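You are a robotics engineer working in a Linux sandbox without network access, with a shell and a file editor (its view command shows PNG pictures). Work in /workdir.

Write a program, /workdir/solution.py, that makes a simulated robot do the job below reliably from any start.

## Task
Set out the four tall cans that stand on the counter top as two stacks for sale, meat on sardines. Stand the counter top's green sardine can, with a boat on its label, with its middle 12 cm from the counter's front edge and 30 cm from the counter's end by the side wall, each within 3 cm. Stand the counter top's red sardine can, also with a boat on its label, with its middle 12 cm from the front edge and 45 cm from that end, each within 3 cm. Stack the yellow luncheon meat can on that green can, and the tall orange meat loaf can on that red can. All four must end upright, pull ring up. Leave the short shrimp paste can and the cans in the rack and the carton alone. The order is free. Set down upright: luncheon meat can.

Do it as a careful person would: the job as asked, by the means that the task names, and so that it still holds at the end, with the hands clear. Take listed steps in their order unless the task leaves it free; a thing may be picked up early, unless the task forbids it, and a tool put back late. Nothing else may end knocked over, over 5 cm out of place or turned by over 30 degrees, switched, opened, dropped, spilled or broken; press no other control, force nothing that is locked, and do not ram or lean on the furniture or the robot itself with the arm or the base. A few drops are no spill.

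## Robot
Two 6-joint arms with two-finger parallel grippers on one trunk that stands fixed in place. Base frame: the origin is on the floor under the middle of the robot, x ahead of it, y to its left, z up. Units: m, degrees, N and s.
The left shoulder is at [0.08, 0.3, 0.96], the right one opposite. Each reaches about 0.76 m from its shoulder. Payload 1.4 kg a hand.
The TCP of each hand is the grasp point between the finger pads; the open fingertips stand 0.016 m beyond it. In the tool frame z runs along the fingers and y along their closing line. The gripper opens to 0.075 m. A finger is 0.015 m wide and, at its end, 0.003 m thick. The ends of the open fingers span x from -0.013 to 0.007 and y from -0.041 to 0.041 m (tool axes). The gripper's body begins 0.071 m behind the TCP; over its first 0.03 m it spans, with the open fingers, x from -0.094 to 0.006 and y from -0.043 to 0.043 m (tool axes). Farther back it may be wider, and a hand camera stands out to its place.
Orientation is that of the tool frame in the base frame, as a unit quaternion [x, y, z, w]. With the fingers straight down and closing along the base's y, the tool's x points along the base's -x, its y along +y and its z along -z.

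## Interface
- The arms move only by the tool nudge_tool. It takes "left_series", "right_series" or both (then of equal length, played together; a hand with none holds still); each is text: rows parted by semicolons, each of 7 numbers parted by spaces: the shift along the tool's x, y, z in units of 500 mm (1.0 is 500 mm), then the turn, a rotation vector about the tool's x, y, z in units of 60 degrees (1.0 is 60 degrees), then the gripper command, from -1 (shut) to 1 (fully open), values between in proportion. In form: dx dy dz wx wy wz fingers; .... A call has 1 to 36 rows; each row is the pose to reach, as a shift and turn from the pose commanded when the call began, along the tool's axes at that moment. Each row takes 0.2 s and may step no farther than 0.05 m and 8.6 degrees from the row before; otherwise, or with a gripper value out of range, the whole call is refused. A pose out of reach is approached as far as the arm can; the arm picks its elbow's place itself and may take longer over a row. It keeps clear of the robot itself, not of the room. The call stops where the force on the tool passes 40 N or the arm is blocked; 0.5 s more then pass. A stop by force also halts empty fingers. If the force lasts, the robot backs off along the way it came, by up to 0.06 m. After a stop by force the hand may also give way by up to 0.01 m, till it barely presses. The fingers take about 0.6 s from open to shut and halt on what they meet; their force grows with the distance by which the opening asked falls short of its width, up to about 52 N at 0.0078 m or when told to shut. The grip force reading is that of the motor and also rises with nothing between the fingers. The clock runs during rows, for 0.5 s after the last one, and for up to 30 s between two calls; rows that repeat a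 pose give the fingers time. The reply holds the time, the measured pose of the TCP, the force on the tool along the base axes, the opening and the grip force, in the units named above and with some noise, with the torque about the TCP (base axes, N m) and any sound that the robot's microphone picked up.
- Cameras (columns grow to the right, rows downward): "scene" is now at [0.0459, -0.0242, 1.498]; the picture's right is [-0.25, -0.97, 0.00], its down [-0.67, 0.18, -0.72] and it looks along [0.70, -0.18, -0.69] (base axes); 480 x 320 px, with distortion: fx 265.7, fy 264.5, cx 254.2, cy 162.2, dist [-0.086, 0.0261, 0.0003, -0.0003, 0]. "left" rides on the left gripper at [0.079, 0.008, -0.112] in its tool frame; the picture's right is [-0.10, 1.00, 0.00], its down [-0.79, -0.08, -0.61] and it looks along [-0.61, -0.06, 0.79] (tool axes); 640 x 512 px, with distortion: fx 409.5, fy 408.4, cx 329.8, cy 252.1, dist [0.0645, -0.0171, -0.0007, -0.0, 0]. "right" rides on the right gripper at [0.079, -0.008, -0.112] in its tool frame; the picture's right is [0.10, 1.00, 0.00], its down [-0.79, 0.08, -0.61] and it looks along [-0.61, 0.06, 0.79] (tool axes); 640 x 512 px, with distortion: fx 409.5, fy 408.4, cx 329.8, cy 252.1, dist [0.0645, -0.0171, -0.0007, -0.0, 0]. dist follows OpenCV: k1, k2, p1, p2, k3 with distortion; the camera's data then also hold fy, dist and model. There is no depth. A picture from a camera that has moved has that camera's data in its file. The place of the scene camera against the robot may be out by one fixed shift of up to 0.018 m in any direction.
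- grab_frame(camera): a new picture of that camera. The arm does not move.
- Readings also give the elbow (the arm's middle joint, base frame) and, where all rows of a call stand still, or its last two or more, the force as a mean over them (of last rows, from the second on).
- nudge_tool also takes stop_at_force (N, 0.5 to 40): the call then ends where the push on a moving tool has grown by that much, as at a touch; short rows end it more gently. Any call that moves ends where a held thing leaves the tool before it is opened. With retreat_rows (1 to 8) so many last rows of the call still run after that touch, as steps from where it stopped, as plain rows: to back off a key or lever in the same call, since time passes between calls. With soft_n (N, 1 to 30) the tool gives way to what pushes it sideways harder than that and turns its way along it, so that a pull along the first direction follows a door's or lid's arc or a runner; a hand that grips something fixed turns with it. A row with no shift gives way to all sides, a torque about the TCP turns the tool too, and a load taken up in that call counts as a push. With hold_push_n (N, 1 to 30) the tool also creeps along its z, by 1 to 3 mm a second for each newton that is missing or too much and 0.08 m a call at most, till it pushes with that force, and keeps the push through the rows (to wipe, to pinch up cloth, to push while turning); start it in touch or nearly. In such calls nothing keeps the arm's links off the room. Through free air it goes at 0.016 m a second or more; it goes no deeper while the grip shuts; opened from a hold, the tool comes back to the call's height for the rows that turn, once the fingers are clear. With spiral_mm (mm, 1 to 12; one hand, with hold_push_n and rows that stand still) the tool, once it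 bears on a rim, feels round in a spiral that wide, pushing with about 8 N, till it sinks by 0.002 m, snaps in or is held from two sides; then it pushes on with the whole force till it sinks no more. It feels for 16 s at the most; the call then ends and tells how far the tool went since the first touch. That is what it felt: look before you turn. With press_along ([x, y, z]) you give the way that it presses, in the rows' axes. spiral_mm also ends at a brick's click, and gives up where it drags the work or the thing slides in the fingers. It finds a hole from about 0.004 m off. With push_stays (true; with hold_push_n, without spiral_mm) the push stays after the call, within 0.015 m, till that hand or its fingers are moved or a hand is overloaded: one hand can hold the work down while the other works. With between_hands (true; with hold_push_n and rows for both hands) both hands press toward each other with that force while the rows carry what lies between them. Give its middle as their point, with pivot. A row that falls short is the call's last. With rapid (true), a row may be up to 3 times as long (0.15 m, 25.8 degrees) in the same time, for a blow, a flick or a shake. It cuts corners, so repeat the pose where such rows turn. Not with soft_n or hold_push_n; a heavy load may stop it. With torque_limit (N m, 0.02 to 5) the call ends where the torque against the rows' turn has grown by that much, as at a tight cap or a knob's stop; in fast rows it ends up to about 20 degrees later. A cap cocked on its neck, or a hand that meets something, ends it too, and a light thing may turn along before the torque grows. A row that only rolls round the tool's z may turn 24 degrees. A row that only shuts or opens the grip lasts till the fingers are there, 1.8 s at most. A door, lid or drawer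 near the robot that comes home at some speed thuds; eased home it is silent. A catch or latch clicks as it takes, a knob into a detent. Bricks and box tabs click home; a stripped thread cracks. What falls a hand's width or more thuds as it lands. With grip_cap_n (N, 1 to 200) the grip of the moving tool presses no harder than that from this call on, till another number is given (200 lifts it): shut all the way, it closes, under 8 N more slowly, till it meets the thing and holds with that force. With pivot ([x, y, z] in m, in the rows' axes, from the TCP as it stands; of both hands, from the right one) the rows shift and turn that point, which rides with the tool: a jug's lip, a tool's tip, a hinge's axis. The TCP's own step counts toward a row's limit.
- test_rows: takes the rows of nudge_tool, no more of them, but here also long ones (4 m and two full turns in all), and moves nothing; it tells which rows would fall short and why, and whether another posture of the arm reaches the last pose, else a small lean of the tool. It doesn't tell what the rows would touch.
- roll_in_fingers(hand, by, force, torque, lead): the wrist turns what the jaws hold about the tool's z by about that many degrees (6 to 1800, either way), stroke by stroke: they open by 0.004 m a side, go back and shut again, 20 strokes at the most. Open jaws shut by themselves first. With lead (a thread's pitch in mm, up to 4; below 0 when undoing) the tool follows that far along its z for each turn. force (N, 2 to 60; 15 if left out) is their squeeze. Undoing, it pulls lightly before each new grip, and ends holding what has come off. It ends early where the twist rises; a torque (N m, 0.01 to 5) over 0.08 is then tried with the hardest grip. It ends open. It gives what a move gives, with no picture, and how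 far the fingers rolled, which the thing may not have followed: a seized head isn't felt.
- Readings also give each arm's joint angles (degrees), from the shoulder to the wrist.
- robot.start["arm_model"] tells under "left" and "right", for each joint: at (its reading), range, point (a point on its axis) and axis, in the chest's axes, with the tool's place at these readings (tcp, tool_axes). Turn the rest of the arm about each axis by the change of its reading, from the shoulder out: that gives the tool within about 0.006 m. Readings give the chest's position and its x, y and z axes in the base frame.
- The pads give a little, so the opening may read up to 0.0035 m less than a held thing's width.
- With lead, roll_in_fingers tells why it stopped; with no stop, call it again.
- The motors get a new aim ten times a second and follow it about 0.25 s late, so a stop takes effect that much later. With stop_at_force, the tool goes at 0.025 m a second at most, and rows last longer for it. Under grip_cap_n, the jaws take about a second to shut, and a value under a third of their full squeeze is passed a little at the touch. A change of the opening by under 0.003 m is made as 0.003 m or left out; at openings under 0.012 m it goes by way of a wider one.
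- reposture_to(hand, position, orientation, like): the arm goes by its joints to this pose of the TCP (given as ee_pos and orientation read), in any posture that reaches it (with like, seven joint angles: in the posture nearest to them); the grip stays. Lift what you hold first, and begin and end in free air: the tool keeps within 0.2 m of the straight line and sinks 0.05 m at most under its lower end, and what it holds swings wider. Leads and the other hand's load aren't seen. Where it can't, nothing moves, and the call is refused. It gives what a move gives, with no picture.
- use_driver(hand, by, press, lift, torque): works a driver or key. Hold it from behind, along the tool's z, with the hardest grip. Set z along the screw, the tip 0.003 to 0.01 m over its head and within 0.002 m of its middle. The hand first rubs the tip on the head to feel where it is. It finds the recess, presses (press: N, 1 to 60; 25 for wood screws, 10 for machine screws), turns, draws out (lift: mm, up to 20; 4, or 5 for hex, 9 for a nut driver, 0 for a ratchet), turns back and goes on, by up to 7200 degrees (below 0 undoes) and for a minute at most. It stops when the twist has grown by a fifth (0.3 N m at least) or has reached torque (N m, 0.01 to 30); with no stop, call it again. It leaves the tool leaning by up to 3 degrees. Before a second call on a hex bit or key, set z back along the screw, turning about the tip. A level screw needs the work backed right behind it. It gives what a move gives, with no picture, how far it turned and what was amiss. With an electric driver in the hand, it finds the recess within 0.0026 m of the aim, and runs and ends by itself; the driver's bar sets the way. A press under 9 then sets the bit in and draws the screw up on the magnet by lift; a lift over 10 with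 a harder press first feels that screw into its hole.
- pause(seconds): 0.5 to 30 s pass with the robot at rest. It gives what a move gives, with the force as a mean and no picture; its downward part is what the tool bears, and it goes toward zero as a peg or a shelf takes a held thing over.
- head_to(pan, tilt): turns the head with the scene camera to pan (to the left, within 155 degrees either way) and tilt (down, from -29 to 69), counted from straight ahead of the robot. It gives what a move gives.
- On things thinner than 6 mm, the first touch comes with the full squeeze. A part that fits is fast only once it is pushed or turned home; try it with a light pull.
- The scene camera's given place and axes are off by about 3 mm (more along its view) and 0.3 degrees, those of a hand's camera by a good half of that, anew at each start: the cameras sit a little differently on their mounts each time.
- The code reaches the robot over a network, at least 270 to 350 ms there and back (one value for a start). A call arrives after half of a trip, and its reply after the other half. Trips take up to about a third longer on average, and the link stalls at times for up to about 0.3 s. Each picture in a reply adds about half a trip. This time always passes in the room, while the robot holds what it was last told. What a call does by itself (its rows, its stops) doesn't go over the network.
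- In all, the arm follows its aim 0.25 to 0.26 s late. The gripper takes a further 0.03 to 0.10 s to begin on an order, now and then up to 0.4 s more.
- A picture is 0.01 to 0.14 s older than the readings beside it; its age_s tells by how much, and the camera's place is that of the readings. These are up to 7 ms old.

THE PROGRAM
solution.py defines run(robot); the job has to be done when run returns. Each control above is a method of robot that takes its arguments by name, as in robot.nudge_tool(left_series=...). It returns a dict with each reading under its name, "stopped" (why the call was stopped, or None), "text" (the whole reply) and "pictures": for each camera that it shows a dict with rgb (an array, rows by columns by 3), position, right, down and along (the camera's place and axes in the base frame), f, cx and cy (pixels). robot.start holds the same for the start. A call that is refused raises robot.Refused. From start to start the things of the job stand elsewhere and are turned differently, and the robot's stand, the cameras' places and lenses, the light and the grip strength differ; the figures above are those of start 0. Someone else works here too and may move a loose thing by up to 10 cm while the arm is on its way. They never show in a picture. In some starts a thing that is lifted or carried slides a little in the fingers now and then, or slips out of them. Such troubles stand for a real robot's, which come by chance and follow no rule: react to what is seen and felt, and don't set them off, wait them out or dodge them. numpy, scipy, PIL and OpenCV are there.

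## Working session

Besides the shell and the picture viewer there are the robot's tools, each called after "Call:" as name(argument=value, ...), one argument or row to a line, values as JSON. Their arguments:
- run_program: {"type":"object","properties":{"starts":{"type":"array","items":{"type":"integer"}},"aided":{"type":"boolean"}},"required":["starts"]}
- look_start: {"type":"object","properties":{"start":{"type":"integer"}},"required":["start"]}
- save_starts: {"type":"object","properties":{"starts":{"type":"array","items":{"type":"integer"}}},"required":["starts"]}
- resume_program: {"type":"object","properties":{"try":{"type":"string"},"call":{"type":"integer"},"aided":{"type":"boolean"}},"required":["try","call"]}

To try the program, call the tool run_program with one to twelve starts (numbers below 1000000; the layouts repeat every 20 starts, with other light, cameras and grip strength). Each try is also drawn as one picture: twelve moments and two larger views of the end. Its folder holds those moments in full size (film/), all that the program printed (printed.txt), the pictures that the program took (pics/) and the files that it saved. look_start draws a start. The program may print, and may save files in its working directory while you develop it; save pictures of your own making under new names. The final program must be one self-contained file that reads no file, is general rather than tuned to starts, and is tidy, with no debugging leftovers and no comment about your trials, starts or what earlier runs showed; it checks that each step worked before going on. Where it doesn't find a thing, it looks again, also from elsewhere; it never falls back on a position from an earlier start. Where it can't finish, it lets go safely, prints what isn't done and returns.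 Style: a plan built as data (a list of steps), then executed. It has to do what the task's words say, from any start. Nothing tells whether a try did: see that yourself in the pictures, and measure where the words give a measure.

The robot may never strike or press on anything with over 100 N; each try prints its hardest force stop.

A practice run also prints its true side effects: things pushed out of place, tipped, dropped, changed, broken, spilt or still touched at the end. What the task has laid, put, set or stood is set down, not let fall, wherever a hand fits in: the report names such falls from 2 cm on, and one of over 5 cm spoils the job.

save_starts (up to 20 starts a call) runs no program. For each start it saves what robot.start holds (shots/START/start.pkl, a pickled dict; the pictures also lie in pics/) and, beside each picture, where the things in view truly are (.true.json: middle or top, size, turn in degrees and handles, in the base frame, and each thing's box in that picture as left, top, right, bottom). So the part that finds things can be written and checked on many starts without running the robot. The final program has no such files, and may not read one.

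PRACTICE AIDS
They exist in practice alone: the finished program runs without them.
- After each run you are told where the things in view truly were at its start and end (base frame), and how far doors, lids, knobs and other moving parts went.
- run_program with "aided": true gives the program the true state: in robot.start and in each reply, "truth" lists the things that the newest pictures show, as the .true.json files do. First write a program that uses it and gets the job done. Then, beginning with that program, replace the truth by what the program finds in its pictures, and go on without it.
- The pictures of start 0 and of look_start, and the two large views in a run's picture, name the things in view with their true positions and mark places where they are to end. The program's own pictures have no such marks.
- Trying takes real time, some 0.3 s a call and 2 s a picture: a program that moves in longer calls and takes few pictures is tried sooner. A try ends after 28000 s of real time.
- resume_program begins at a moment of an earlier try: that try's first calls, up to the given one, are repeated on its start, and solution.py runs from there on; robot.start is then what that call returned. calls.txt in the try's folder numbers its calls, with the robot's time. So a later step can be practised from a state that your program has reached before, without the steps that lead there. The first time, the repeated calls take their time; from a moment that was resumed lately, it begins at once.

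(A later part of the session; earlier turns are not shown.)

```bash
cd /workdir; wc -l src/*.py; cat src/a_head.py src/b_vision.py
```

```text
  136 src/a_head.py
  373 src/b_vision.py
  244 src/c_arm.py
  174 src/d_plan.py
  372 src/e_job.py
 1299 total
"""Set out four tall cans on the counter top as two stacks, meat on sardines.

The scene camera finds the counter's corner and the cans.  A hand takes each can
with its fingers slanting down, steered by its own camera; the other hand's
camera watches from the side while a can is stacked.  The counter is surveyed
after every move, and the first step of PLAN that does not hold is done next.
"""
from dataclasses import dataclass
from functools import cache, cached_property

import cv2
import numpy as np
from scipy.spatial.distance import cdist
from scipy.spatial.transform import Rotation

UP = np.array([0.0, 0.0, 1.0])
COUNTER_Z = 0.92
EDGE_TRIM = 0.014       # the blue trim stands out this far before the beige top
RADIUS = 0.027          # of every can, at its rims
LABEL_RADIUS = 0.0263
LABEL_END = 0.040
RIM_RADIUS = 0.0265
RIM_END = 0.0437
HEIGHT = 0.0875         # of the tall cans
SHORT_HEIGHT = 0.054    # of the shrimp paste can
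WEIGHT = 1.9
OPENING = 0.075

NAMES = {"green": "green sardine can", "red": "red sardine can",
         "yellow": "luncheon meat can", "orange": "meat loaf can"}
# Hue and its spread in degrees, least saturation.
HUES = {"red": (-3, 15, 0.45), "yellow": (44, 11, 0.48), "orange": (24, 9, 0.50), "blue": (205, 35, 0.15)}

CAMERA_AXIS = np.array([-0.61, 0.0, 0.79])     # where a hand's camera looks, in the tool frame
CLOSING_AXIS = np.array([0.0, 1.0, 0.0])
# Corners of a finger in the tool frame, y counted outward from its pad.
FINGER = np.array([[0.006, 0, 0.016], [0.006, 0.003, 0.016], [-0.010, 0, 0.012], [-0.010, 0.003, 0.012],
                   [0.006, 0.023, -0.039], [0.006, 0.025, -0.06], [0.006, 0, -0.06],
                   [-0.05, 0, -0.04], [-0.05, 0, -0.06], [-0.05, 0.025, -0.06]])
# Balls (x, y, z, radius) that cover a finger, counted likewise, and the rest of the hand.
FINGER_BALLS = np.array([[-0.002, -0.002, 0.009, 0.008], [-0.005, 0.001, -0.012, 0.012], [-0.006, 0.012, -0.036, 0.013],
                         [-0.006, 0.013, -0.054, 0.013], [-0.04, 0.010, -0.05, 0.016], [-0.07, 0.008, -0.06, 0.02]])
BODY_BALLS = np.array([[-0.012, -0.026, -0.08, 0.021], [-0.012, 0.026, -0.08, 0.021], [-0.07, -0.026, -0.08, 0.026],
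                       [-0.07, 0.026, -0.08, 0.026], [-0.044, 0, -0.12, 0.04], [-0.044, 0, -0.16, 0.04],
                       [0.012, 0, -0.12, 0.015], [0.045, 0, -0.12, 0.017], [0.087, 0, -0.122, 0.026]])


def unit(v):
    return v / np.maximum(np.linalg.norm(v, axis=-1, keepdims=True), 1e-9)


def heading(degrees):
    """Level unit vector(s) at that angle from the base's x."""
    a = np.radians(degrees)
    return np.stack([np.cos(a), np.sin(a), np.zeros_like(a)], axis=-1)


def ramp(x, low, high):
    return np.clip((x - low) / (high - low), 0.0, 1.0)


def lattice(*ranges):
    """All combinations of the ranges' values, one to a row."""
    return np.stack(np.meshgrid(*ranges, indexing="ij"), axis=-1).reshape(-1, len(ranges))


@dataclass(eq=False)
class Can:
    centre: np.ndarray
    axis: np.ndarray
    height: float = HEIGHT

    @property
    def upright(self):
        return abs(self.axis[2]) > 0.9

    @property
    def top(self):
        return self.centre + self.axis * self.height / 2

    @property
    def foot(self):
        return self.centre - self.axis * self.height / 2

    @cached_property
    def above(self):
        """The place of a can that is stacked on this one."""
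        return standing(self.centre, level=1)

    def distance(self, points):
        """Distance of the points from the can's surface, below 0 inside it."""
        offset = points - self.centre
        along = offset @ self.axis
        radial = np.linalg.norm(offset - along[..., None] * self.axis, axis=-1) - RADIUS
        axial = np.abs(along) - self.height / 2
        return (np.hypot(np.maximum(radial, 0), np.maximum(axial, 0))
                + np.minimum(np.maximum(radial, axial), 0))


def standing(xy, level=0, height=HEIGHT):
    return Can(np.array([xy[0], xy[1], COUNTER_Z + level * HEIGHT + height / 2]), UP, height)


def resting(can):
    """The nearest way for a can to stand or lie still."""
    if abs(can.axis[2]) > 0.7:
        return standing(can.centre, level=int(can.centre[2] > COUNTER_Z + HEIGHT))
    return Can(np.r_[can.centre[:2], COUNTER_Z + RADIUS], unit(can.axis * [1, 1, 0]))


def apart(a, b):
    return np.linalg.norm(a.centre - b.centre)


@dataclass(eq=False)
class Counter:
    """The counter top, measured from its front corner by the side wall."""
    corner: np.ndarray
    inward: np.ndarray
    lengthwise: np.ndarray

    def point(self, from_front, from_end):
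        return (self.corner + np.multiply.outer(from_front, self.inward)
                + np.multiply.outer(from_end, self.lengthwise))

    @cache
    def place(self, from_front, from_end):
        return standing(self.point(from_front, from_end))

    def measure(self, points):
        return (points - self.corner) @ self.inward, (points - self.corner) @ self.lengthwise

    def distance(self, points):
        before, above = -self.measure(points)[0], points[..., 2] - COUNTER_Z
        return np.where(before > 0, np.hypot(before, np.maximum(above, 0)), above)


# ---------------------------------------------------------------- seeing

class View:
    """One picture with its camera model, white-balanced by balance()."""

    def __init__(self, picture):
        self.picture = picture
        self.position = np.array(picture["position"], float)
        self.axes = np.array([picture[k] for k in ("right", "down", "along")], float)
        self.rgb = np.asarray(picture["rgb"], np.float32) / 255
        self.smooth = self.hsv = None

    def balance(self, seen, true):
        """Take out the colour cast, given how a known colour came out."""
        gain = np.asarray(true) / np.maximum(seen, 1e-3)
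        self.rgb = self.rgb * (gain / gain.mean()).astype(np.float32)
        self.smooth = cv2.GaussianBlur(self.rgb, (0, 0), 0.6)
        self.hsv = cv2.cvtColor(self.smooth, cv2.COLOR_RGB2HSV)

    def project(self, points):
        local = (points - self.position) @ self.axes.T
        depth = np.maximum(local[..., 2], 1e-3)
        x, y = np.clip(local[..., 0] / depth, -1.8, 1.8), np.clip(local[..., 1] / depth, -1.8, 1.8)
        k1, k2, p1, p2, k3 = self.picture.get("dist", np.zeros(5))
        r2 = x * x + y * y
        bend = 1 + r2 * (k1 + r2 * (k2 + r2 * k3))
        u = x * bend + 2 * p1 * x * y + p2 * (r2 + 2 * x * x)
        v = y * bend + 2 * p2 * x * y + p1 * (r2 + 2 * y * y)
        return np.stack([self.picture["f"] * u + self.picture["cx"],
                         self.picture.get("fy", self.picture["f"]) * v + self.picture["cy"]], axis=-1)

    @staticmethod
    def read(image, pixels):
        """The image's values at those pixels; 0 outside it."""
        count = pixels.size // 2
        sheet = np.resize(pixels.astype(np.float32), (count // 1024 + 1, 1024, 2))
        values = cv2.remap(np.asarray(image, np.float32), sheet, None, cv2.INTER_LINEAR)
        return values.reshape(-1, *image.shape[2:])[:count].reshape(pixels.shape[:-1] + image.shape[2:])

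    def paint(self, image, points, value=1, border=3):
        """Fill the outline of these points in the image."""
        hull = cv2.convexHull(np.round(self.project(points)).astype(np.int32))
        cv2.fillConvexPoly(image, hull, value)
        cv2.polylines(image, [hull], True, value, 2 * border + 1)

    def visible(self, points, pixels):
        return self.read(np.ones(self.rgb.shape[:2], np.float32), pixels) > 0.99

    def like(self, name):
        """How well each pixel has that colour, from 0 to 1."""
        if name == "green":
            r, g, b = np.moveaxis(self.smooth, -1, 0)
            return (ramp((g - r) / (g + r + 0.05), 0.0, 0.09) * ramp((g - b) / (g + b + 0.05), -0.025, 0.01)
                    * ramp(r, 0.65, 0.5))
        hue, spread, least_saturation = HUES[name]
        off = np.abs((self.hsv[..., 0] - hue + 180) % 360 - 180) / spread
        return (ramp(off, 1.15, 0.7) * ramp(self.hsv[..., 1], least_saturation - 0.07, least_saturation + 0.09)
                * ramp(self.hsv[..., 2], 0.03, 0.07))

    def on_can(self, centres, axes, local):
        """Points of cans, given as (toward the camera, sideways, along the axis)."""
        axes = np.broadcast_to(axes, centres.shape)
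        side = unit(np.cross(axes, self.position - centres))
        frames = np.stack([np.cross(side, axes), side, axes], axis=-2)
        return centres[..., None, :] + local @ frames

    def mean_on_can(self, image, centres, axes, local):
        """Mean of the image over such points; hidden points count as 0 once they are many."""
        points = self.on_can(centres, axes, local)
        pixels = self.project(points)
        seen = self.visible(points, pixels)
        return (self.read(image, pixels) * seen).sum(-1) / np.maximum(seen.sum(-1), 0.6 * len(local))


def wall_points(across, heights):
    """Points on the half of a can's wall that faces the camera."""
    s, h = lattice(across, heights).T
    return np.stack([LABEL_RADIUS * np.sqrt(1 - s * s), LABEL_RADIUS * s, h], axis=-1)


def climb(score, start, steps, halvings):
    """Best parameters near start, by a pattern search with shrinking steps."""
    best, steps = np.array(start, float), np.array(steps, float)
    moves = lattice(*[[0, -1, 1] if s else [0] for s in steps])
    for _ in range(8 * halvings):
        values = score(best + moves * steps)
        pick = np.argmax(values)
        best = best + moves[pick] * steps
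        if pick == 0:
            steps, halvings = steps / 2, halvings - 1
            if halvings == 0:
                break
    return best, values[pick]


class SceneView(View):
    """A picture of the scene camera, which looks down on the counter."""
    BEIGE = np.array([0.61, 0.535, 0.445])

    def __init__(self, picture):
        super().__init__(picture)
        patch = self.project(lattice(np.linspace(0.42, 0.72, 20), np.linspace(-0.2, 0.3, 30), [COUNTER_Z]))
        self.balance(np.median(self.read(self.rgb, patch), axis=0), self.BEIGE)
        top = np.median(self.read(self.rgb, patch), axis=0)
        ratio = np.log(np.maximum(self.rgb, 0.02) / top)
        brightness = ratio.mean(-1)
        tint = np.linalg.norm(ratio - brightness[..., None], axis=-1)
        self.bare = ramp(tint, 0.20, 0.08) * ramp(brightness, -0.55, -0.30) * ramp(brightness, 0.38, 0.25)
        self.white = ramp(brightness, 0.10, 0.28)

    def find_counter(self):
        """The front edge is where beige meets the blue trim; the end is where the beige stops."""
        blue = self.like("blue")
        ys = np.linspace(-0.22, 0.30, 60)

        def front_match(lines):
            edge = np.stack(np.broadcast_arrays(lines[:, :1] + lines[:, 1:] * ys, ys, COUNTER_Z), axis=-1)
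            total = 0
            for gap in (0.003, 0.007, 0.012):
                inner, outer = self.project(edge + [gap, 0, 0]), self.project(edge - [gap, 0, 0])
                total = total + (self.read(blue, outer) - self.read(blue, inner)).mean(-1) / 3
            return total + self.read(self.bare, self.project(edge + [0.05, 0, 0])).mean(-1)

        lines = lattice(np.arange(0.2, 0.55, 0.004), np.arange(-0.2, 0.21, 0.02))
        (x0, slope), front_quality = climb(front_match, lines[np.argmax(front_match(lines))], (0.002, 0.01), 4)
        inward, lengthwise = unit(np.array([1, -slope, 0])), unit(np.array([slope, 1, 0]))
        front = Counter(np.array([x0, 0, COUNTER_Z]), inward, lengthwise)

        ends = np.arange(-0.60, -0.15, 0.001)
        strip = front.point(*lattice(np.linspace(0.02, 0.45, 50), ends).T).reshape(50, len(ends), 3)
        pixels = self.project(strip)
        shade, bare = np.log(self.read(self.rgb, pixels) + 0.03), self.read(self.bare, pixels)
        step = np.linalg.norm(np.roll(shade, -4, 1) - np.roll(shade, 4, 1), axis=-1)
        end_match = (np.tanh(step / 0.2) * np.roll(bare, -14, 1) * np.roll(self.visible(strip, pixels), 6, 1)).mean(0)
        end_match[:15] = end_match[-15:] = 0
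        peak = np.argmax(end_match)
        near = slice(max(peak - 8, 0), peak + 9)
        end = np.average(ends[near], weights=np.maximum(end_match[near] - 0.7 * end_match[peak], 0) + 1e-9)
        if front_quality < 1.1 or end_match[peak] < 0.3:
            return None
        return Counter(front.point(-EDGE_TRIM, end), inward, lengthwise)

    def can_match(self, colour, centres, axes, height, label):
        """High where the label, a metal end and bare counter around both fit a can there."""
        axes = np.broadcast_to(axes, centres.shape)
        axes = axes * np.sign(((self.position - centres) * axes).sum(-1, keepdims=True) + 1e-9)
        half = np.array([0, 0, height / 2])
        near = heading(np.linspace(-70, 70, 7))
        far = near * [-1, 1, 0]
        heights = np.linspace(-0.9, 0.9, 6) * half[2]
        wall = wall_points(np.linspace(-0.85, 0.85, 7), np.linspace(label[0] + 0.003, label[1] - 0.003, 7))
        lid = np.vstack([far * 0.021, far * 0.010, near * 0.016]) + half
        rim = np.vstack([far * 0.024 + half, wall_points([-0.87, 0.87], heights), near * 0.026 - 0.9 * half])
        around = np.vstack([far * 0.033 + half, far * 0.037 + half, near * 0.034 - half,
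                            lattice([0.0], [-0.032, 0.032], heights)])

        def mean(image, local):
            return self.mean_on_can(image, centres, axes, local)

        coloured = mean(colour, wall)
        printed = mean(np.maximum(colour, self.white), wall)
        shape = 0.5 * (mean(self.bare, around) - mean(self.bare, rim))
        return (printed + shape) * ramp(coloured, 0.03, 0.2) - 0.7 * (mean(colour, around) + mean(colour, lid))

    def search(self, colour, counter, height=HEIGHT, label=(-0.040, 0.040)):
        """The best matches of a can that stands on the counter, stands on a can, or lies."""
        def placed(p, z, lying):
            return np.c_[p[:, :2], np.full(len(p), z)], heading(p[:, 2]) if lying else UP

        def best(trials, z, lying):
            def match(p):
                return self.can_match(colour, *placed(p, z, lying), height, label)
            found, quality = climb(match, trials[np.argmax(match(trials))], (0.003, 0.003, 7 * lying), 4)
            centres, axes = placed(found[None], z, lying)
            return Can(centres[0], axes[0] if lying else UP, height), quality

        amount = cv2.GaussianBlur(colour, (0, 0), 4) * cv2.GaussianBlur(self.bare, (0, 0), 12)
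        spots = counter.point(*lattice(np.arange(0, 0.53, 0.008), np.arange(0, 0.80, 0.008)).T)

        def seeds(z, count, turns):
            order = np.argsort(-self.read(amount, self.project(spots * [1, 1, 0] + z * UP)))[:count]
            return np.vstack([np.c_[spots[order, :2], np.full(count, turn)] for turn in turns])

        low, high, lying = COUNTER_Z + height / 2, COUNTER_Z + HEIGHT + height / 2, COUNTER_Z + RADIUS
        return [best(seeds(low, 900, [0]), low, False), best(seeds(high, 900, [0]), high, False),
                best(seeds(lying, 400, range(0, 180, 20)), lying, True)]


@dataclass
class Part:
    """The part of a can that a camera sees: a span of the label along its axis, and which ends."""
    span: tuple
    ends: tuple


WHOLE, FOOT = Part((-0.0375, 0.0375), (-1, 1)), Part((-0.039, -0.005), (-1,))


class HandView(View):
    """A picture of a hand's camera.  Places in it are in the frame of that hand's readings."""
    BODY_GREY = np.array([1.0, 0.945, 0.92])

    def __init__(self, picture, tcp, tool, opening):
        super().__init__(picture)
        self.tcp, self.tool, self.half_opening = tcp, tool, opening / 2
        self.fingers, self.body = np.zeros((2,) + self.rgb.shape[:2], np.float32)
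        for side in (-1, 1):
            self.paint(self.fingers, tcp + (FINGER + [0, self.half_opening, 0]) * [1, side, 1] @ tool.T)
        self.paint(self.body, tcp + lattice([0.007, -0.02], [-0.07, 0.07], [-0.062, -0.09]) @ tool.T)
        plate = lattice([0.006], np.linspace(-0.02, 0.02, 30), np.linspace(-0.080, -0.072, 8))
        self.balance(np.median(self.read(self.rgb, self.project(tcp + plate @ tool.T)), axis=0), self.BODY_GREY)
        self.coarse_edges, self.fine_edges = self.edge_tensor(1.8), self.edge_tensor(0.9)

    def hide(self, can):
        """Leave out what that can covers."""
        rims = np.c_[RADIUS * heading(np.arange(0, 720, 15))[:, :2], np.repeat([-RIM_END, RIM_END], 24)]
        self.paint(self.body, self.on_can(can.centre, can.axis, rims), border=2)

    def visible(self, points, pixels):
        between_fingers = np.abs((points - self.tcp) @ self.tool[:, 1]) < self.half_opening + 0.002
        return (super().visible(points, pixels) & (self.read(self.body, pixels) < 0.5)
                & (between_fingers | (self.read(self.fingers, pixels) < 0.5)))

    def edge_tensor(self, blur):
        """Products of the colour gradients (uu, uv, vv), relative to the brightness around."""
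        smooth = cv2.GaussianBlur(self.rgb, (0, 0), blur)
        level = (cv2.GaussianBlur(self.rgb, (0, 0), 9).mean(-1, keepdims=True) + 0.15) / np.hypot(blur, 1)
        dv, du = np.gradient(smooth, axis=(0, 1)) / level
        return np.stack([(du * du).sum(-1), (du * dv).sum(-1), (dv * dv).sum(-1)], axis=-1)

    def label_maps(self, name):
        """The label's colour, and the same with the print on it filled in."""
        colour = self.like(name)
        patches = cv2.morphologyEx((colour > 0.5).astype(np.uint8), cv2.MORPH_OPEN, np.ones((2, 2), np.uint8))
        filled = np.zeros_like(colour)
        for contour in cv2.findContours(patches, cv2.RETR_EXTERNAL, cv2.CHAIN_APPROX_SIMPLE)[0]:
            cv2.fillConvexPoly(filled, cv2.convexHull(contour), 1)
        return colour, cv2.GaussianBlur(0.3 * colour + 0.7 * filled, (0, 0), 1)

    def label_match(self, maps, centres, axes, part=WHOLE):
        """High where the colour fills that part of a can's label and ends at its border."""
        colour, filled = maps
        across, heights = np.linspace(-0.87, 0.87, 6), np.linspace(*part.span, 7)
        beside = lattice([0.003], RADIUS * np.array([-1.35, -1.1, 1.1, 1.35]), heights)
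        beyond = wall_points(across, np.outer(part.ends, [0.043, 0.047, 0.056]).ravel())
        return (self.mean_on_can(filled, centres, axes, wall_points(across, heights))
                - 0.6 * self.mean_on_can(filled, centres, axes, beside)
                - 0.6 * self.mean_on_can(colour, centres, axes, beyond))

    def edge_strength(self, tensor, curves):
        """How clearly an edge runs along the curves at each of their points, and which points are in view."""
        pixels = self.project(curves)
        tu, tv = np.moveaxis(unit(np.gradient(pixels, axis=-2)), -1, 0)
        uu, uv, vv = np.moveaxis(self.read(tensor, pixels), -1, 0)
        crossing = np.sqrt(np.maximum(tv * tv * uu - 2 * tu * tv * uv + tu * tu * vv, 0))
        running = np.sqrt(np.maximum(tu * tu * uu + 2 * tu * tv * uv + tv * tv * vv, 0))
        return (crossing - running) / (crossing + running + 0.2), self.visible(curves, pixels)

    def edge_match(self, tensor, centres, axes, part):
        """Mean edge strength along a can's two sides, its label's ends and its rims."""
        count = 14
        sight = self.position - centres
        height = (sight * axes).sum(-1)[:, None]
        grazing = np.arccos(np.clip(LABEL_RADIUS / np.linalg.norm(np.cross(axes, sight), axis=-1), 0, 1))[:, None]
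        arc, ones = np.radians(np.linspace(-62, 62, count)), np.ones((len(centres), count))
        curves = [(side * grazing, LABEL_RADIUS, np.linspace(*part.span, count)) for side in (-1, 1)]
        for end in part.ends:
            curves.append((arc, LABEL_RADIUS, end * LABEL_END))
            curves.append((arc + np.pi * (part == WHOLE) * (end * height > HEIGHT / 2), RIM_RADIUS, end * RIM_END))
        local = np.stack([np.stack([r * np.cos(a) * ones, r * np.sin(a) * ones, h * ones], axis=-1)
                          for a, r, h in curves], axis=1)
        points = self.on_can(centres, axes, local.reshape(len(centres), -1, 3)).reshape(local.shape)
        strength, seen = self.edge_strength(tensor, points)
        strength = np.where(seen, strength, 0.2).mean(-1)
        return 0.54 * strength[:, :2].mean(-1) + 0.46 * strength[:, 2:].mean(-1)

    def fit(self, name, expected, shifts, swings, doubts, part=WHOLE):
        """Best pose of a can that may be off by three shifts (depth first) and two swings, each within its doubt."""
        maps, doubts, middle = self.label_maps(name), np.array(doubts), np.mean(part.span)
        distance = np.linalg.norm(expected.centre - self.position)
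        pixel = distance / self.picture["f"]

        def poses(p):
            axes = Rotation.from_rotvec(p[:, 3:] @ swings, degrees=True).apply(expected.axis)
            return expected.centre + p[:, :3] @ shifts + middle * (expected.axis - axes), axes, part

        def surprise(p):
            return 0.008 * ((p / doubts) ** 2).sum(-1)

        def by_colour(p):
            return self.label_match(maps, *poses(p)) - surprise(p)

        def by_edges(tensor):
            return lambda p: self.edge_match(tensor, *poses(p)) + 0.3 * self.label_match(maps, *poses(p)) - surprise(p)

        def grid(spans, steps):
            return lattice(*[step * np.arange(-round(span / step), round(span / step) + 1)
                             for span, step in zip(spans, steps)])

        trials = grid(3 * doubts * [0, 1, 1, 0.7, 0], (1, 0.003, 0.003, 7, 1))
        around = grid(np.minimum(2.5 * doubts, (0.04, 0.006, 0.008, 4, 0)),
                      (0.025 * distance, 2 * pixel, 2 * pixel, 2, 1))
        trials = np.vstack([around, around + trials[np.argmax(by_colour(trials))]])
        values = by_edges(self.coarse_edges)(trials)
        steps = np.array([0.008 * distance, pixel, pixel, 0.8, 2])
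        results = []
        for _ in range(4):
            start = trials[np.argmax(values)]
            values[(np.abs(trials - start)[:, :3] < (0.03 * distance, 0.003, 0.002)).all(-1)] = -1
            start, _ = climb(by_edges(self.coarse_edges), start, steps, 1)
            results.append(climb(by_edges(self.fine_edges), start, steps / 2, 3))
        best = poses(max(results, key=lambda result: result[1])[0][None])
        label, edges = self.label_match(maps, *best)[0], self.edge_match(self.fine_edges, *best)[0]
        self.last = Can(best[0][0], best[1][0]), label, edges
        return Can(best[0][0], best[1][0]) if label > 0.25 and edges + 0.3 * label > 0.33 else None

    def shows(self, name, can):
        """Whether that can is still about there."""
        centres = can.centre + lattice(*[[-0.004, 0, 0.004]] * 3)
        return self.label_match(self.label_maps(name), centres, can.axis).max() > 0.3

    def locate(self, name, expected, doubt, part=WHOLE, swing=3):
        """The can of that colour, if it is where it is expected or a few times that doubt away."""
        along = unit(expected.centre + np.mean(part.span) * expected.axis - self.position)
        side = unit(np.cross(expected.axis, along))
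        return self.fit(name, expected, np.array([along, side, np.cross(along, side)]), np.array([along, side]),
                        (0.7 * doubt, doubt, doubt, swing, 0.8 * swing), part)

    def locate_held(self, name, expected):
        """The can between the shut fingers, where it mostly slides and swings in their plane."""
        closing = self.tool[:, 1]
        centre = expected.centre - closing * ((expected.centre - self.tcp) @ closing)
        axis = unit(expected.axis - closing * (expected.axis @ closing))
        along = unit(np.cross(closing, np.cross(centre - self.position, closing)))
        return self.fit(name, Can(centre, axis), np.array([along, closing, np.cross(along, closing)]),
                        np.array([closing, along]), (0.005, 0.0015, 0.015, 9, 2))

    def locate_rim(self, expected):
        """A standing can of which little more than the top rim is in the picture; good only sideways."""
        along = unit((expected.top - self.position) * [1, 1, 0])
        shifts = np.array([along, np.cross(UP, along), UP])
        half = np.array([heading(np.linspace(75, 130, 16)) * RADIUS + RIM_END * UP,
                         heading(np.linspace(0, 70, 16)) * LABEL_RADIUS + LABEL_END * UP,
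                         heading(79) * LABEL_RADIUS + np.outer(np.linspace(0.018, LABEL_END, 16), UP)])
        outline = np.vstack([half, half * [1, -1, 1]])

        def match(p):
            points = self.on_can(expected.centre + p @ shifts, UP, outline.reshape(-1, 3))
            strength, seen = (values.reshape(len(p), 2, -1) for values in
                              self.edge_strength(self.fine_edges, points.reshape(len(p), *outline.shape)))
            return (((strength * seen).sum(-1) / (seen.sum(-1) + 6)).mean(-1)
                    - 0.008 * ((p / [0.002, 0.005, 0.0015]) ** 2).sum(-1))

        trials = lattice(np.linspace(-0.004, 0.004, 9), np.linspace(-0.012, 0.012, 61), np.linspace(-0.003, 0.003, 7))
        best, quality = climb(match, trials[np.argmax(match(trials))], (0.0005, 0.0002, 0.0005), 2)
        return Can(expected.centre + best @ shifts, UP) if quality > 0.11 else None

    def search(self, name, counter):
        """The can anywhere on the counter, standing or lying, or None."""
        maps = self.label_maps(name)
        amount = cv2.GaussianBlur(maps[1], (0, 0), 8)
        spots = counter.point(*lattice(np.arange(0, 0.53, 0.008), np.arange(0, 0.80, 0.008)).T)
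        guesses = []
        for axis, z in [(UP, HEIGHT / 2), (UP, 1.5 * HEIGHT)] + [(heading(a), RADIUS) for a in range(0, 180, 20)]:
            centres = spots[np.argsort(-self.read(amount, self.project(spots + z * UP)))[:500]] + z * UP
            match = self.label_match(maps, centres, axis)
            guesses.append((match.max(), Can(centres[np.argmax(match)], axis)))
        for match, guess in sorted(guesses, key=lambda guess: -guess[0])[:3]:
            seen = match > 0.3 and self.locate(name, guess, 0.025, swing=5)
            if seen and abs(seen.centre[2] - guess.centre[2]) < 0.035:
                return resting(seen)
        return None
```

```bash
cd /workdir; cat src/c_arm.py
```

```text
# ---------------------------------------------------------------- moving

class Trouble(Exception):
    """A step did not go as planned."""


@dataclass
class Pose:
    """A TCP with the tool's axes as columns, or an array of them."""
    tcp: np.ndarray
    tool: np.ndarray

    def __getitem__(self, index):
        return Pose(self.tcp[index], self.tool[index])

    def shifted(self, shift):
        tcp = self.tcp + shift
        return Pose(tcp, np.broadcast_to(self.tool, tcp.shape + (3,)))

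    def back(self, distance):
        """Drawn back along the fingers, and tilted so that the hand's camera keeps in view what was between them."""
        tilt = Rotation.from_rotvec([0, 60 * distance, 0], degrees=True).as_matrix()
        return Pose(self.tcp + distance * self.tool @ [0.14, 0, -1], self.tool @ tilt)

    def place(self, local):
        return self.tcp[..., None, :] + local @ np.swapaxes(self.tool, -1, -2)

    def carry(self, can):
        """Where a can is that is given in the tool frame."""
        return Can(self.tcp + self.tool @ can.centre, self.tool @ can.axis)

    def relative(self, can):
        return Can((can.centre - self.tcp) @ self.tool, can.axis @ self.tool)


def joined(poses):
    return Pose(np.concatenate([p.tcp.reshape(-1, 3) for p in poses]),
                np.concatenate([p.tool.reshape(-1, 3, 3) for p in poses]))


def tool_frame(azimuth, pitch):
    """The fingers close level and point toward the azimuth, pitched up from straight down."""
    angles = np.stack(np.broadcast_arrays(azimuth, 180 - pitch), axis=-1)
    return Rotation.from_euler("ZY", angles, degrees=True).as_matrix()


def route(start, goal, vias=(), step=0.02, count=None):
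    """Evenly spaced poses from start to goal, with the TCP passing the vias."""
    corners = np.array([start.tcp, *vias, goal.tcp])
    run = np.r_[0, np.cumsum(np.linalg.norm(np.diff(corners, axis=0), axis=1) + 1e-9)]
    turn = Rotation.from_matrix(goal.tool @ start.tool.T).as_rotvec()
    count = count or 2 + int(max(run[-1] / step, np.degrees(np.linalg.norm(turn)) / 4.5))
    share = np.linspace(0, 1, count)
    return Pose(np.stack([np.interp(share * run[-1], run, c) for c in corners.T], axis=-1),
                Rotation.from_rotvec(np.outer(share, turn)).as_matrix() @ start.tool)


@dataclass(eq=False)
class Balls:
    """A shape made of balls."""
    centres: np.ndarray
    radii: np.ndarray

    def distance(self, points):
        return (cdist(points.reshape(-1, 3), self.centres) - self.radii).min(-1).reshape(points.shape[:-1])


class Arm:
    """Kinematics of one arm, for arrays of joint angles in radians."""

    def __init__(self, model, chest):
        self.turning = np.linalg.norm(model["axis"], axis=1) > 0.5
        self.rest = np.radians(model["at"])[self.turning]
        self.limits = np.radians(model["range"])[self.turning].T + np.radians([[1], [-1]])
        self.points = np.array(model["point"])[self.turning] + chest
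        self.axes = unit(np.array(model["axis"])[self.turning])
        self.end = Pose(np.array(model["tcp"]) + chest, Rotation.from_matrix(np.array(model["tool_axes"]).T).as_matrix())

    def forward(self, joints):
        """The tool's poses, and the point and axis of each joint."""
        turn, shift = np.tile(np.eye(3), (len(joints), 1, 1)), 0.0
        points, axes = [], []
        for point, axis, angle in zip(self.points, self.axes, (joints - self.rest).T):
            points.append(turn @ point + shift)
            axes.append(turn @ axis)
            turn = turn @ Rotation.from_rotvec(np.outer(angle, axis)).as_matrix()
            shift = points[-1] - turn @ point
        return Pose(turn @ self.end.tcp + shift, turn @ self.end.tool), np.stack(points, 1), np.stack(axes, 1)

    def inverse(self, goals):
        """Joint angles for the poses, and whether each is reached."""
        joints = np.tile(self.rest, (len(goals.tcp), 1))
        missing = np.ones(len(joints), bool)
        for _ in range(30):
            now, points, axes = self.forward(joints[missing])
            wanted = goals[missing]
            error = np.c_[wanted.tcp - now.tcp, 0.1 * np.cross(now.tool, wanted.tool, axis=1).sum(-1)]
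            effect = np.concatenate([np.cross(axes, now.tcp[:, None] - points), 0.2 * axes], axis=-1)
            step = np.linalg.solve(effect @ np.swapaxes(effect, 1, 2) + 1e-4 * np.eye(6), effect @ error[..., None])
            step = step[..., 0] / np.maximum(np.abs(step).max(1) / 0.4, 1)
            joints[missing] = np.clip(joints[missing] + step, *self.limits)
            missing[missing] = np.linalg.norm(error, axis=1) > 2e-4
            if not missing.any():
                break
        return joints, ~missing


class Hand:
    """One arm with its gripper.  Poses are in the scene camera's frame: readings, shifted and twisted."""
    FRICTION_LAG = np.radians([0.18, 0.45, 0.45, 0.5, 0.3, 0.25])
    STIFFNESS = np.array([80.0, 80, 80, 10, 10, 10])

    def __init__(self, robot, side, readings):
        self.robot, self.side, self.readings = robot, side, readings
        self.outward = 1 if side == "left" else -1
        self.arm = Arm(robot.start["arm_model"][side], np.array(robot.start["chest position"]))
        self.shift, self.twist = np.zeros(3), np.eye(3)
        self.proven_shift = self.shift
        self.aim, self.lag = self.read_pose(), np.zeros(6)
        self.fingers = 1
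        self.held = None

    @property
    def opening(self):
        return self.readings[self.side + "_opening"]

    @property
    def grips(self):
        return self.held is not None and abs(self.opening - 2 * RADIUS) < 0.007

    def read_pose(self):
        return Pose(np.array(self.readings[self.side + "_ee_pos"]),
                    Rotation.from_quat(self.readings[self.side + "_orientation"]).as_matrix())

    def pose(self):
        read = self.read_pose()
        return Pose(read.tcp + self.shift, read.tool @ self.twist)

    def solve(self, poses):
        return self.arm.inverse(Pose(poses.tcp - self.shift, poses.tool @ self.twist.T))

    def shape(self, poses, held=None):
        """Balls that cover the hand, the forearm and a held can at these poses; and which poses are reached."""
        joints, reached = self.solve(poses)
        elbow, wrist, roll = np.moveaxis(self.arm.forward(joints)[1][:, 2:5] + self.shift, 1, 0)
        finger = FINGER_BALLS + [0, RADIUS if held else OPENING / 2, 0, 0]
        balls = [finger, finger * [1, -1, 1, 1], BODY_BALLS]
        if held:
            rims = lattice([-1, 1], range(0, 360, 45))
            across = np.array([[0, 1, 0], np.cross([0, 1, 0], held.axis), [0, 0, 0]])
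            balls.append(np.c_[held.centre + np.outer(rims[:, 0] * (HEIGHT / 2 - 0.008), held.axis)
                               + (RADIUS - 0.006) * heading(rims[:, 1]) @ across, np.full(len(rims), 0.008)])
        balls = np.vstack(balls)
        forearm = np.concatenate([np.linspace(elbow, wrist, 5, axis=1), roll[:, None]], axis=1)
        return (np.concatenate([poses.place(balls[:, :3]), forearm], axis=1),
                np.r_[balls[:, 3], np.full(6, 0.048)], reached)

    def obstacle(self):
        centres, radii, _ = self.shape(joined([self.pose()]), self.held)
        return Balls(centres[0], radii + 0.02)

    def send(self, aims):
        """Command these poses in turn, and a rest at the last."""
        turns = Rotation.from_matrix(self.aim.tool.T @ aims.tool).as_rotvec(degrees=True)
        rows = np.c_[(aims.tcp - self.aim.tcp) @ self.aim.tool / 0.5, turns / 60, np.full(len(turns), self.fingers)]
        series = ";".join(" ".join(f"{value:.5f}" for value in row) for row in [*rows, rows[-1]])
        reply = self.robot.nudge_tool(**{self.side + "_series": series})
        self.readings.update(reply)
        self.aim = aims[-1]
        if reply["stopped"] or "out of reach" in reply["text"]:
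            self.aim, self.lag = self.read_pose(), np.zeros(6)
        if reply["stopped"]:
            raise Trouble(f"the {self.side} hand stopped: {reply['stopped']}")

    def follow(self, path, free=True):
        """Move along the poses, aiming ahead by what friction and the load take from each joint.

        Where the way is free, part of what the arm still misses its goal by is added to later aims.
        """
        joints, _ = self.solve(path)
        poses, points, axes = self.arm.forward(joints)
        sags = np.cross(axes, poses.tcp[:, None] - points)[..., 2] * (WEIGHT if self.held else 0) / self.STIFFNESS
        aims = []
        for before, after, sag in zip(joints, joints[1:], sags[1:]):
            self.lag = np.clip(self.lag + 4 * (after - before), -self.FRICTION_LAG, self.FRICTION_LAG)
            aims.append(after + self.lag + sag)
        poses = self.arm.forward(np.array(aims))[0]
        poses = joined([route(self.aim, poses[0], step=0.04)[1:], poses[1:]])
        for first in range(0, len(poses.tcp), 35):
            self.send(poses[first:first + 35])
        if free:
            missed = joints[-1] - self.solve(joined([self.pose()]))[0]
            missed *= 0.6 / max(1, np.abs(missed).max() / np.radians(2))
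            self.aim = self.arm.forward(self.arm.inverse(joined([self.aim]))[0] - missed)[0][0]
            if np.linalg.norm(self.pose().tcp - path.tcp[-1]) > 0.035:
                raise Trouble(f"the {self.side} hand fell short of its aim")

    def go(self, goal, step=0.015, free=True):
        self.follow(route(self.pose(), goal, step=step), free)

    def settle(self, goal, tolerance=0.002):
        """Make up for what the hand is off the goal, unless something holds it back."""
        before = np.inf
        for _ in range(4):
            off = np.linalg.norm(self.pose().tcp - goal.tcp)
            if off < tolerance or off > max(0.009, 0.9 * before):
                break
            before = off
            self.go(goal)

    def lower(self, resting):
        """Go down in small steps until what the can stands on keeps the hand from following; then ease off."""
        heights = [np.inf, self.pose().tcp[2]]
        for gap in np.arange(min(0.008, heights[-1] - resting.tcp[2] - 0.004), -0.03, -0.004):
            self.go(resting.shifted(gap * UP), free=False)
            heights.append(self.pose().tcp[2])
            if heights[-3] - heights[-1] < 0.002 and heights[-1] > resting.tcp[2] + gap + 0.007:
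                return self.go(self.pose().shifted(-0.002 * UP), free=False)
        raise Trouble("the can met nothing to stand on")

    def set_fingers(self, command):
        self.fingers = command
        self.send(joined([self.aim] * 4))

    def release(self):
        self.held = None
        self.set_fingers(1)

    def view(self):
        picture = dict(self.robot.grab_frame(camera=self.side)["pictures"][self.side])
        read, pose = self.read_pose(), self.pose()
        turn = pose.tool @ read.tool.T
        picture["position"] = pose.tcp + turn @ (picture["position"] - read.tcp)
        picture.update({key: turn @ picture[key] for key in ("right", "down", "along")})
        return HandView(picture, pose.tcp, pose.tool, self.opening)

    def correct(self, seen, can, axis):
        """Correct the hand's place and its turn about an axis of the tool, by a can that was seen and is known."""
        pose = self.pose()
        turn = 0.75 * (np.cross(seen.axis, can.axis) @ pose.tool @ axis)
        self.twist = self.twist @ Rotation.from_rotvec(turn * axis).as_matrix()
        self.shift = self.shift + can.centre - self.pose().carry(pose.relative(seen)).centre
```

```bash
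cd /workdir; cat src/d_plan.py
```

```text
# ---------------------------------------------------------------- planning

def can_on(cans, name):
    return any(apart(can, cans[name].above) < RADIUS for other, can in cans.items() if other != name)


def crowded(cans, goal):
    return any(apart(can, goal) < 2 * RADIUS + 0.015 for can in cans)


class Step:
    base = None

    def concerns(self):
        return {self.can, self.base or self.can}

    def holds(self, counter, cans):
        can = cans[self.can]
        return can.upright and apart(can, self.goal(counter, cans)) < self.tolerance(cans)


@dataclass
class Stand(Step):
    """Stand a can at a measured spot of the counter top."""
    can: str
    from_front: float
    from_end: float

    def __str__(self):
        return (f"stand the {NAMES[self.can]} {self.from_front * 100:.0f} cm from the front edge "
                f"and {self.from_end * 100:.0f} cm from the end")

    def goal(self, counter, cans):
        return counter.place(self.from_front, self.from_end)

    def tolerance(self, cans):
        return 0.023 if can_on(cans, self.can) else 0.017


@dataclass
class Stack(Step):
    """Stack a can on another."""
    can: str
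    base: str

    def __str__(self):
        return f"stack the {NAMES[self.can]} on the {NAMES[self.base]}"

    def goal(self, counter, cans):
        return cans[self.base].above

    def tolerance(self, cans):
        return 0.0105


PLAN = [
    Stand("green", from_front=0.12, from_end=0.30),
    Stand("red", from_front=0.12, from_end=0.45),
    Stack("yellow", base="green"),
    Stack("orange", base="red"),
]

GRIPS = [(55, 0.007), (47, 0.005), (62, 0.017), (68, 0.025)]    # pitch, height over the can's middle
TURNS = np.arange(-75, 76, 7.5)     # the directions from which a hand may come to a can
LOOKS = [0.16, 0.11, 0.07, 0.04]    # how far back along the fingers the hand looks on its way to a can
HOVER = 0.024                       # a can is carried this high over where it stands
CLOSE = 0.006                       # and lined up with the can under it at this height
AMPLE_ROOM, LEAST_ROOM = 0.022, 0.004
# Where a can may wait: from the front edge, from the end.
SIDINGS = [(0.12, 0.13), (0.19, 0.13), (0.10, 0.21), (0.12, 0.30), (0.12, 0.45), (0.10, 0.54), (0.12, 0.62), (0.19, 0.62)]
HOPELESS = 20                       # the effort of a move that cannot be made; a plain one takes 1


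@cache
def grip_at(pitch, height, depth=0.004):
    """A can in the tool frame, as the fingers take it at that pitch and height."""
    return Pose(np.array([depth, 0, height]), tool_frame(0, pitch)).relative(Can(np.zeros(3), UP))


def holding(grip, can, turn):
    """The pose(s) of a hand that has the can in that grip, turned about the can's axis."""
    def frame(closing, axis):
        return np.stack([np.cross(closing, axis), closing, np.broadcast_to(axis, closing.shape)], axis=-1)

    turned = Rotation.from_rotvec(np.multiply.outer(turn, can.axis), degrees=True)
    closing = turned.apply(heading(90) if can.upright else np.cross(UP, can.axis))
    tool = frame(closing, can.axis) @ frame(CLOSING_AXIS, unit(grip.axis * [1, 0, 1])).T
    return Pose(can.centre - tool @ grip.centre, tool)


def seated(pose, held, goal):
    """The pose, shifted so that the held can just touches down at the goal."""
    can = pose.carry(held)
    return pose.shifted(goal.foot - can.foot + RADIUS * np.linalg.norm(can.axis[:2]) * UP)


def swung(pose, held):
    """Whether the held can would lean too much to be set down in that pose."""
    return pose.carry(held).axis[2] < np.cos(np.radians(9))


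class Lanes:
    """The ways for a hand with that grip to come to a can and leave it, one for each of TURNS."""

    def __init__(self, hand, grip, can):
        poses = holding(grip, can, TURNS)
        lanes = [poses.back(distance) for distance in (0, 0.02, *LOOKS)] + [poses.shifted(HOVER * UP)]
        self.centres, self.radii, reached = hand.shape(joined(lanes))
        elbow = np.degrees(hand.solve(poses)[0][:, 2])
        self.effort = 0.005 * np.abs(TURNS + 30 * hand.outward) + 4 * ramp(elbow, 42, 22) ** 2
        self.effort[~reached.reshape(len(lanes), -1).all(0) | (elbow < 22)] = HOPELESS
        self.room = cache(self.room)

    def room(self, obstacle):
        return (obstacle.distance(self.centres) - self.radii).min(-1).reshape(-1, len(TURNS)).min(0)

    def easiest(self, obstacles, shunned=()):
        """Effort and turn of the best lane.  It is hard to pass things closely, and with the elbow straight."""
        room = np.min([self.room(obstacle) for obstacle in obstacles], axis=0)
        effort = self.effort + (np.maximum(AMPLE_ROOM - room, 0) / 0.009) ** 2 + HOPELESS * (room < LEAST_ROOM)
        effort = effort + 0.5 * sum(np.abs(TURNS - turn) < 12 for turn in shunned)
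        return effort.min(), TURNS[np.argmin(effort)]


@dataclass
class Move:
    """A can taken from its place to a goal, which is on the base or else on the counter top."""
    can: str
    goal: Can
    base: str
    hand: Hand
    grip: Can
    turn: float


class Planner:
    """Chooses the next move by playing the steps through, in every order that they allow."""

    def __init__(self, steps, counter, hands, failed):
        self.steps, self.counter, self.failed = steps, counter, failed
        self.surroundings = {hand: [counter, other.obstacle()] for hand, other in zip(hands, hands[::-1])}
        self.lanes = cache(Lanes)

    def easiest_move(self, cans, name, goal, base):
        """The least effort to take that can to the goal, and the move; None if there is none."""
        can, others = cans[name], [can for other, can in cans.items() if other != name]
        options = [(HOPELESS, None)]
        if can.upright and not can_on(cans, name) and not crowded(others, goal):
            for hand, surroundings in self.surroundings.items():
                shunned = [move.turn for move in self.failed if move.can == name and move.hand is hand]
                across = max(-hand.outward * (can.centre[1] + goal.centre[1]), 0)
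                for pitch, height in GRIPS:
                    grip = grip_at(pitch, height)
                    taking, turn = self.lanes(hand, grip, can).easiest(surroundings + others, shunned)
                    leaving, _ = self.lanes(hand, grip, goal).easiest(surroundings + others)
                    effort = 1 + taking + leaving + across + 1.5 * apart(can, goal) + 0.02 * abs(pitch - 55)
                    options.append((effort, Move(name, goal, base, hand, grip, turn)))
        return min(options, key=lambda option: option[0])

    def easiest_way(self, cans, sidings=()):
        """The least effort to make all steps hold, and the first move, which may take a can to a siding."""
        left = [step for step in self.steps if not step.holds(self.counter, cans)]
        if not left:
            return 0, None
        waiting = [step.can for step in left]
        wishes = [(step.can, step.goal(self.counter, cans), step.base) for step in left if step.base not in waiting]
        wishes += [(name, siding, None) for name in NAMES if name in cans for siding in sidings]
        options = []
        for name, goal, base in wishes:
            effort, move = self.easiest_move(cans, name, goal, base)
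            options.append((effort + 0.99 * self.easiest_way({**cans, name: goal})[0], move))
        return min(options, key=lambda option: option[0])
```

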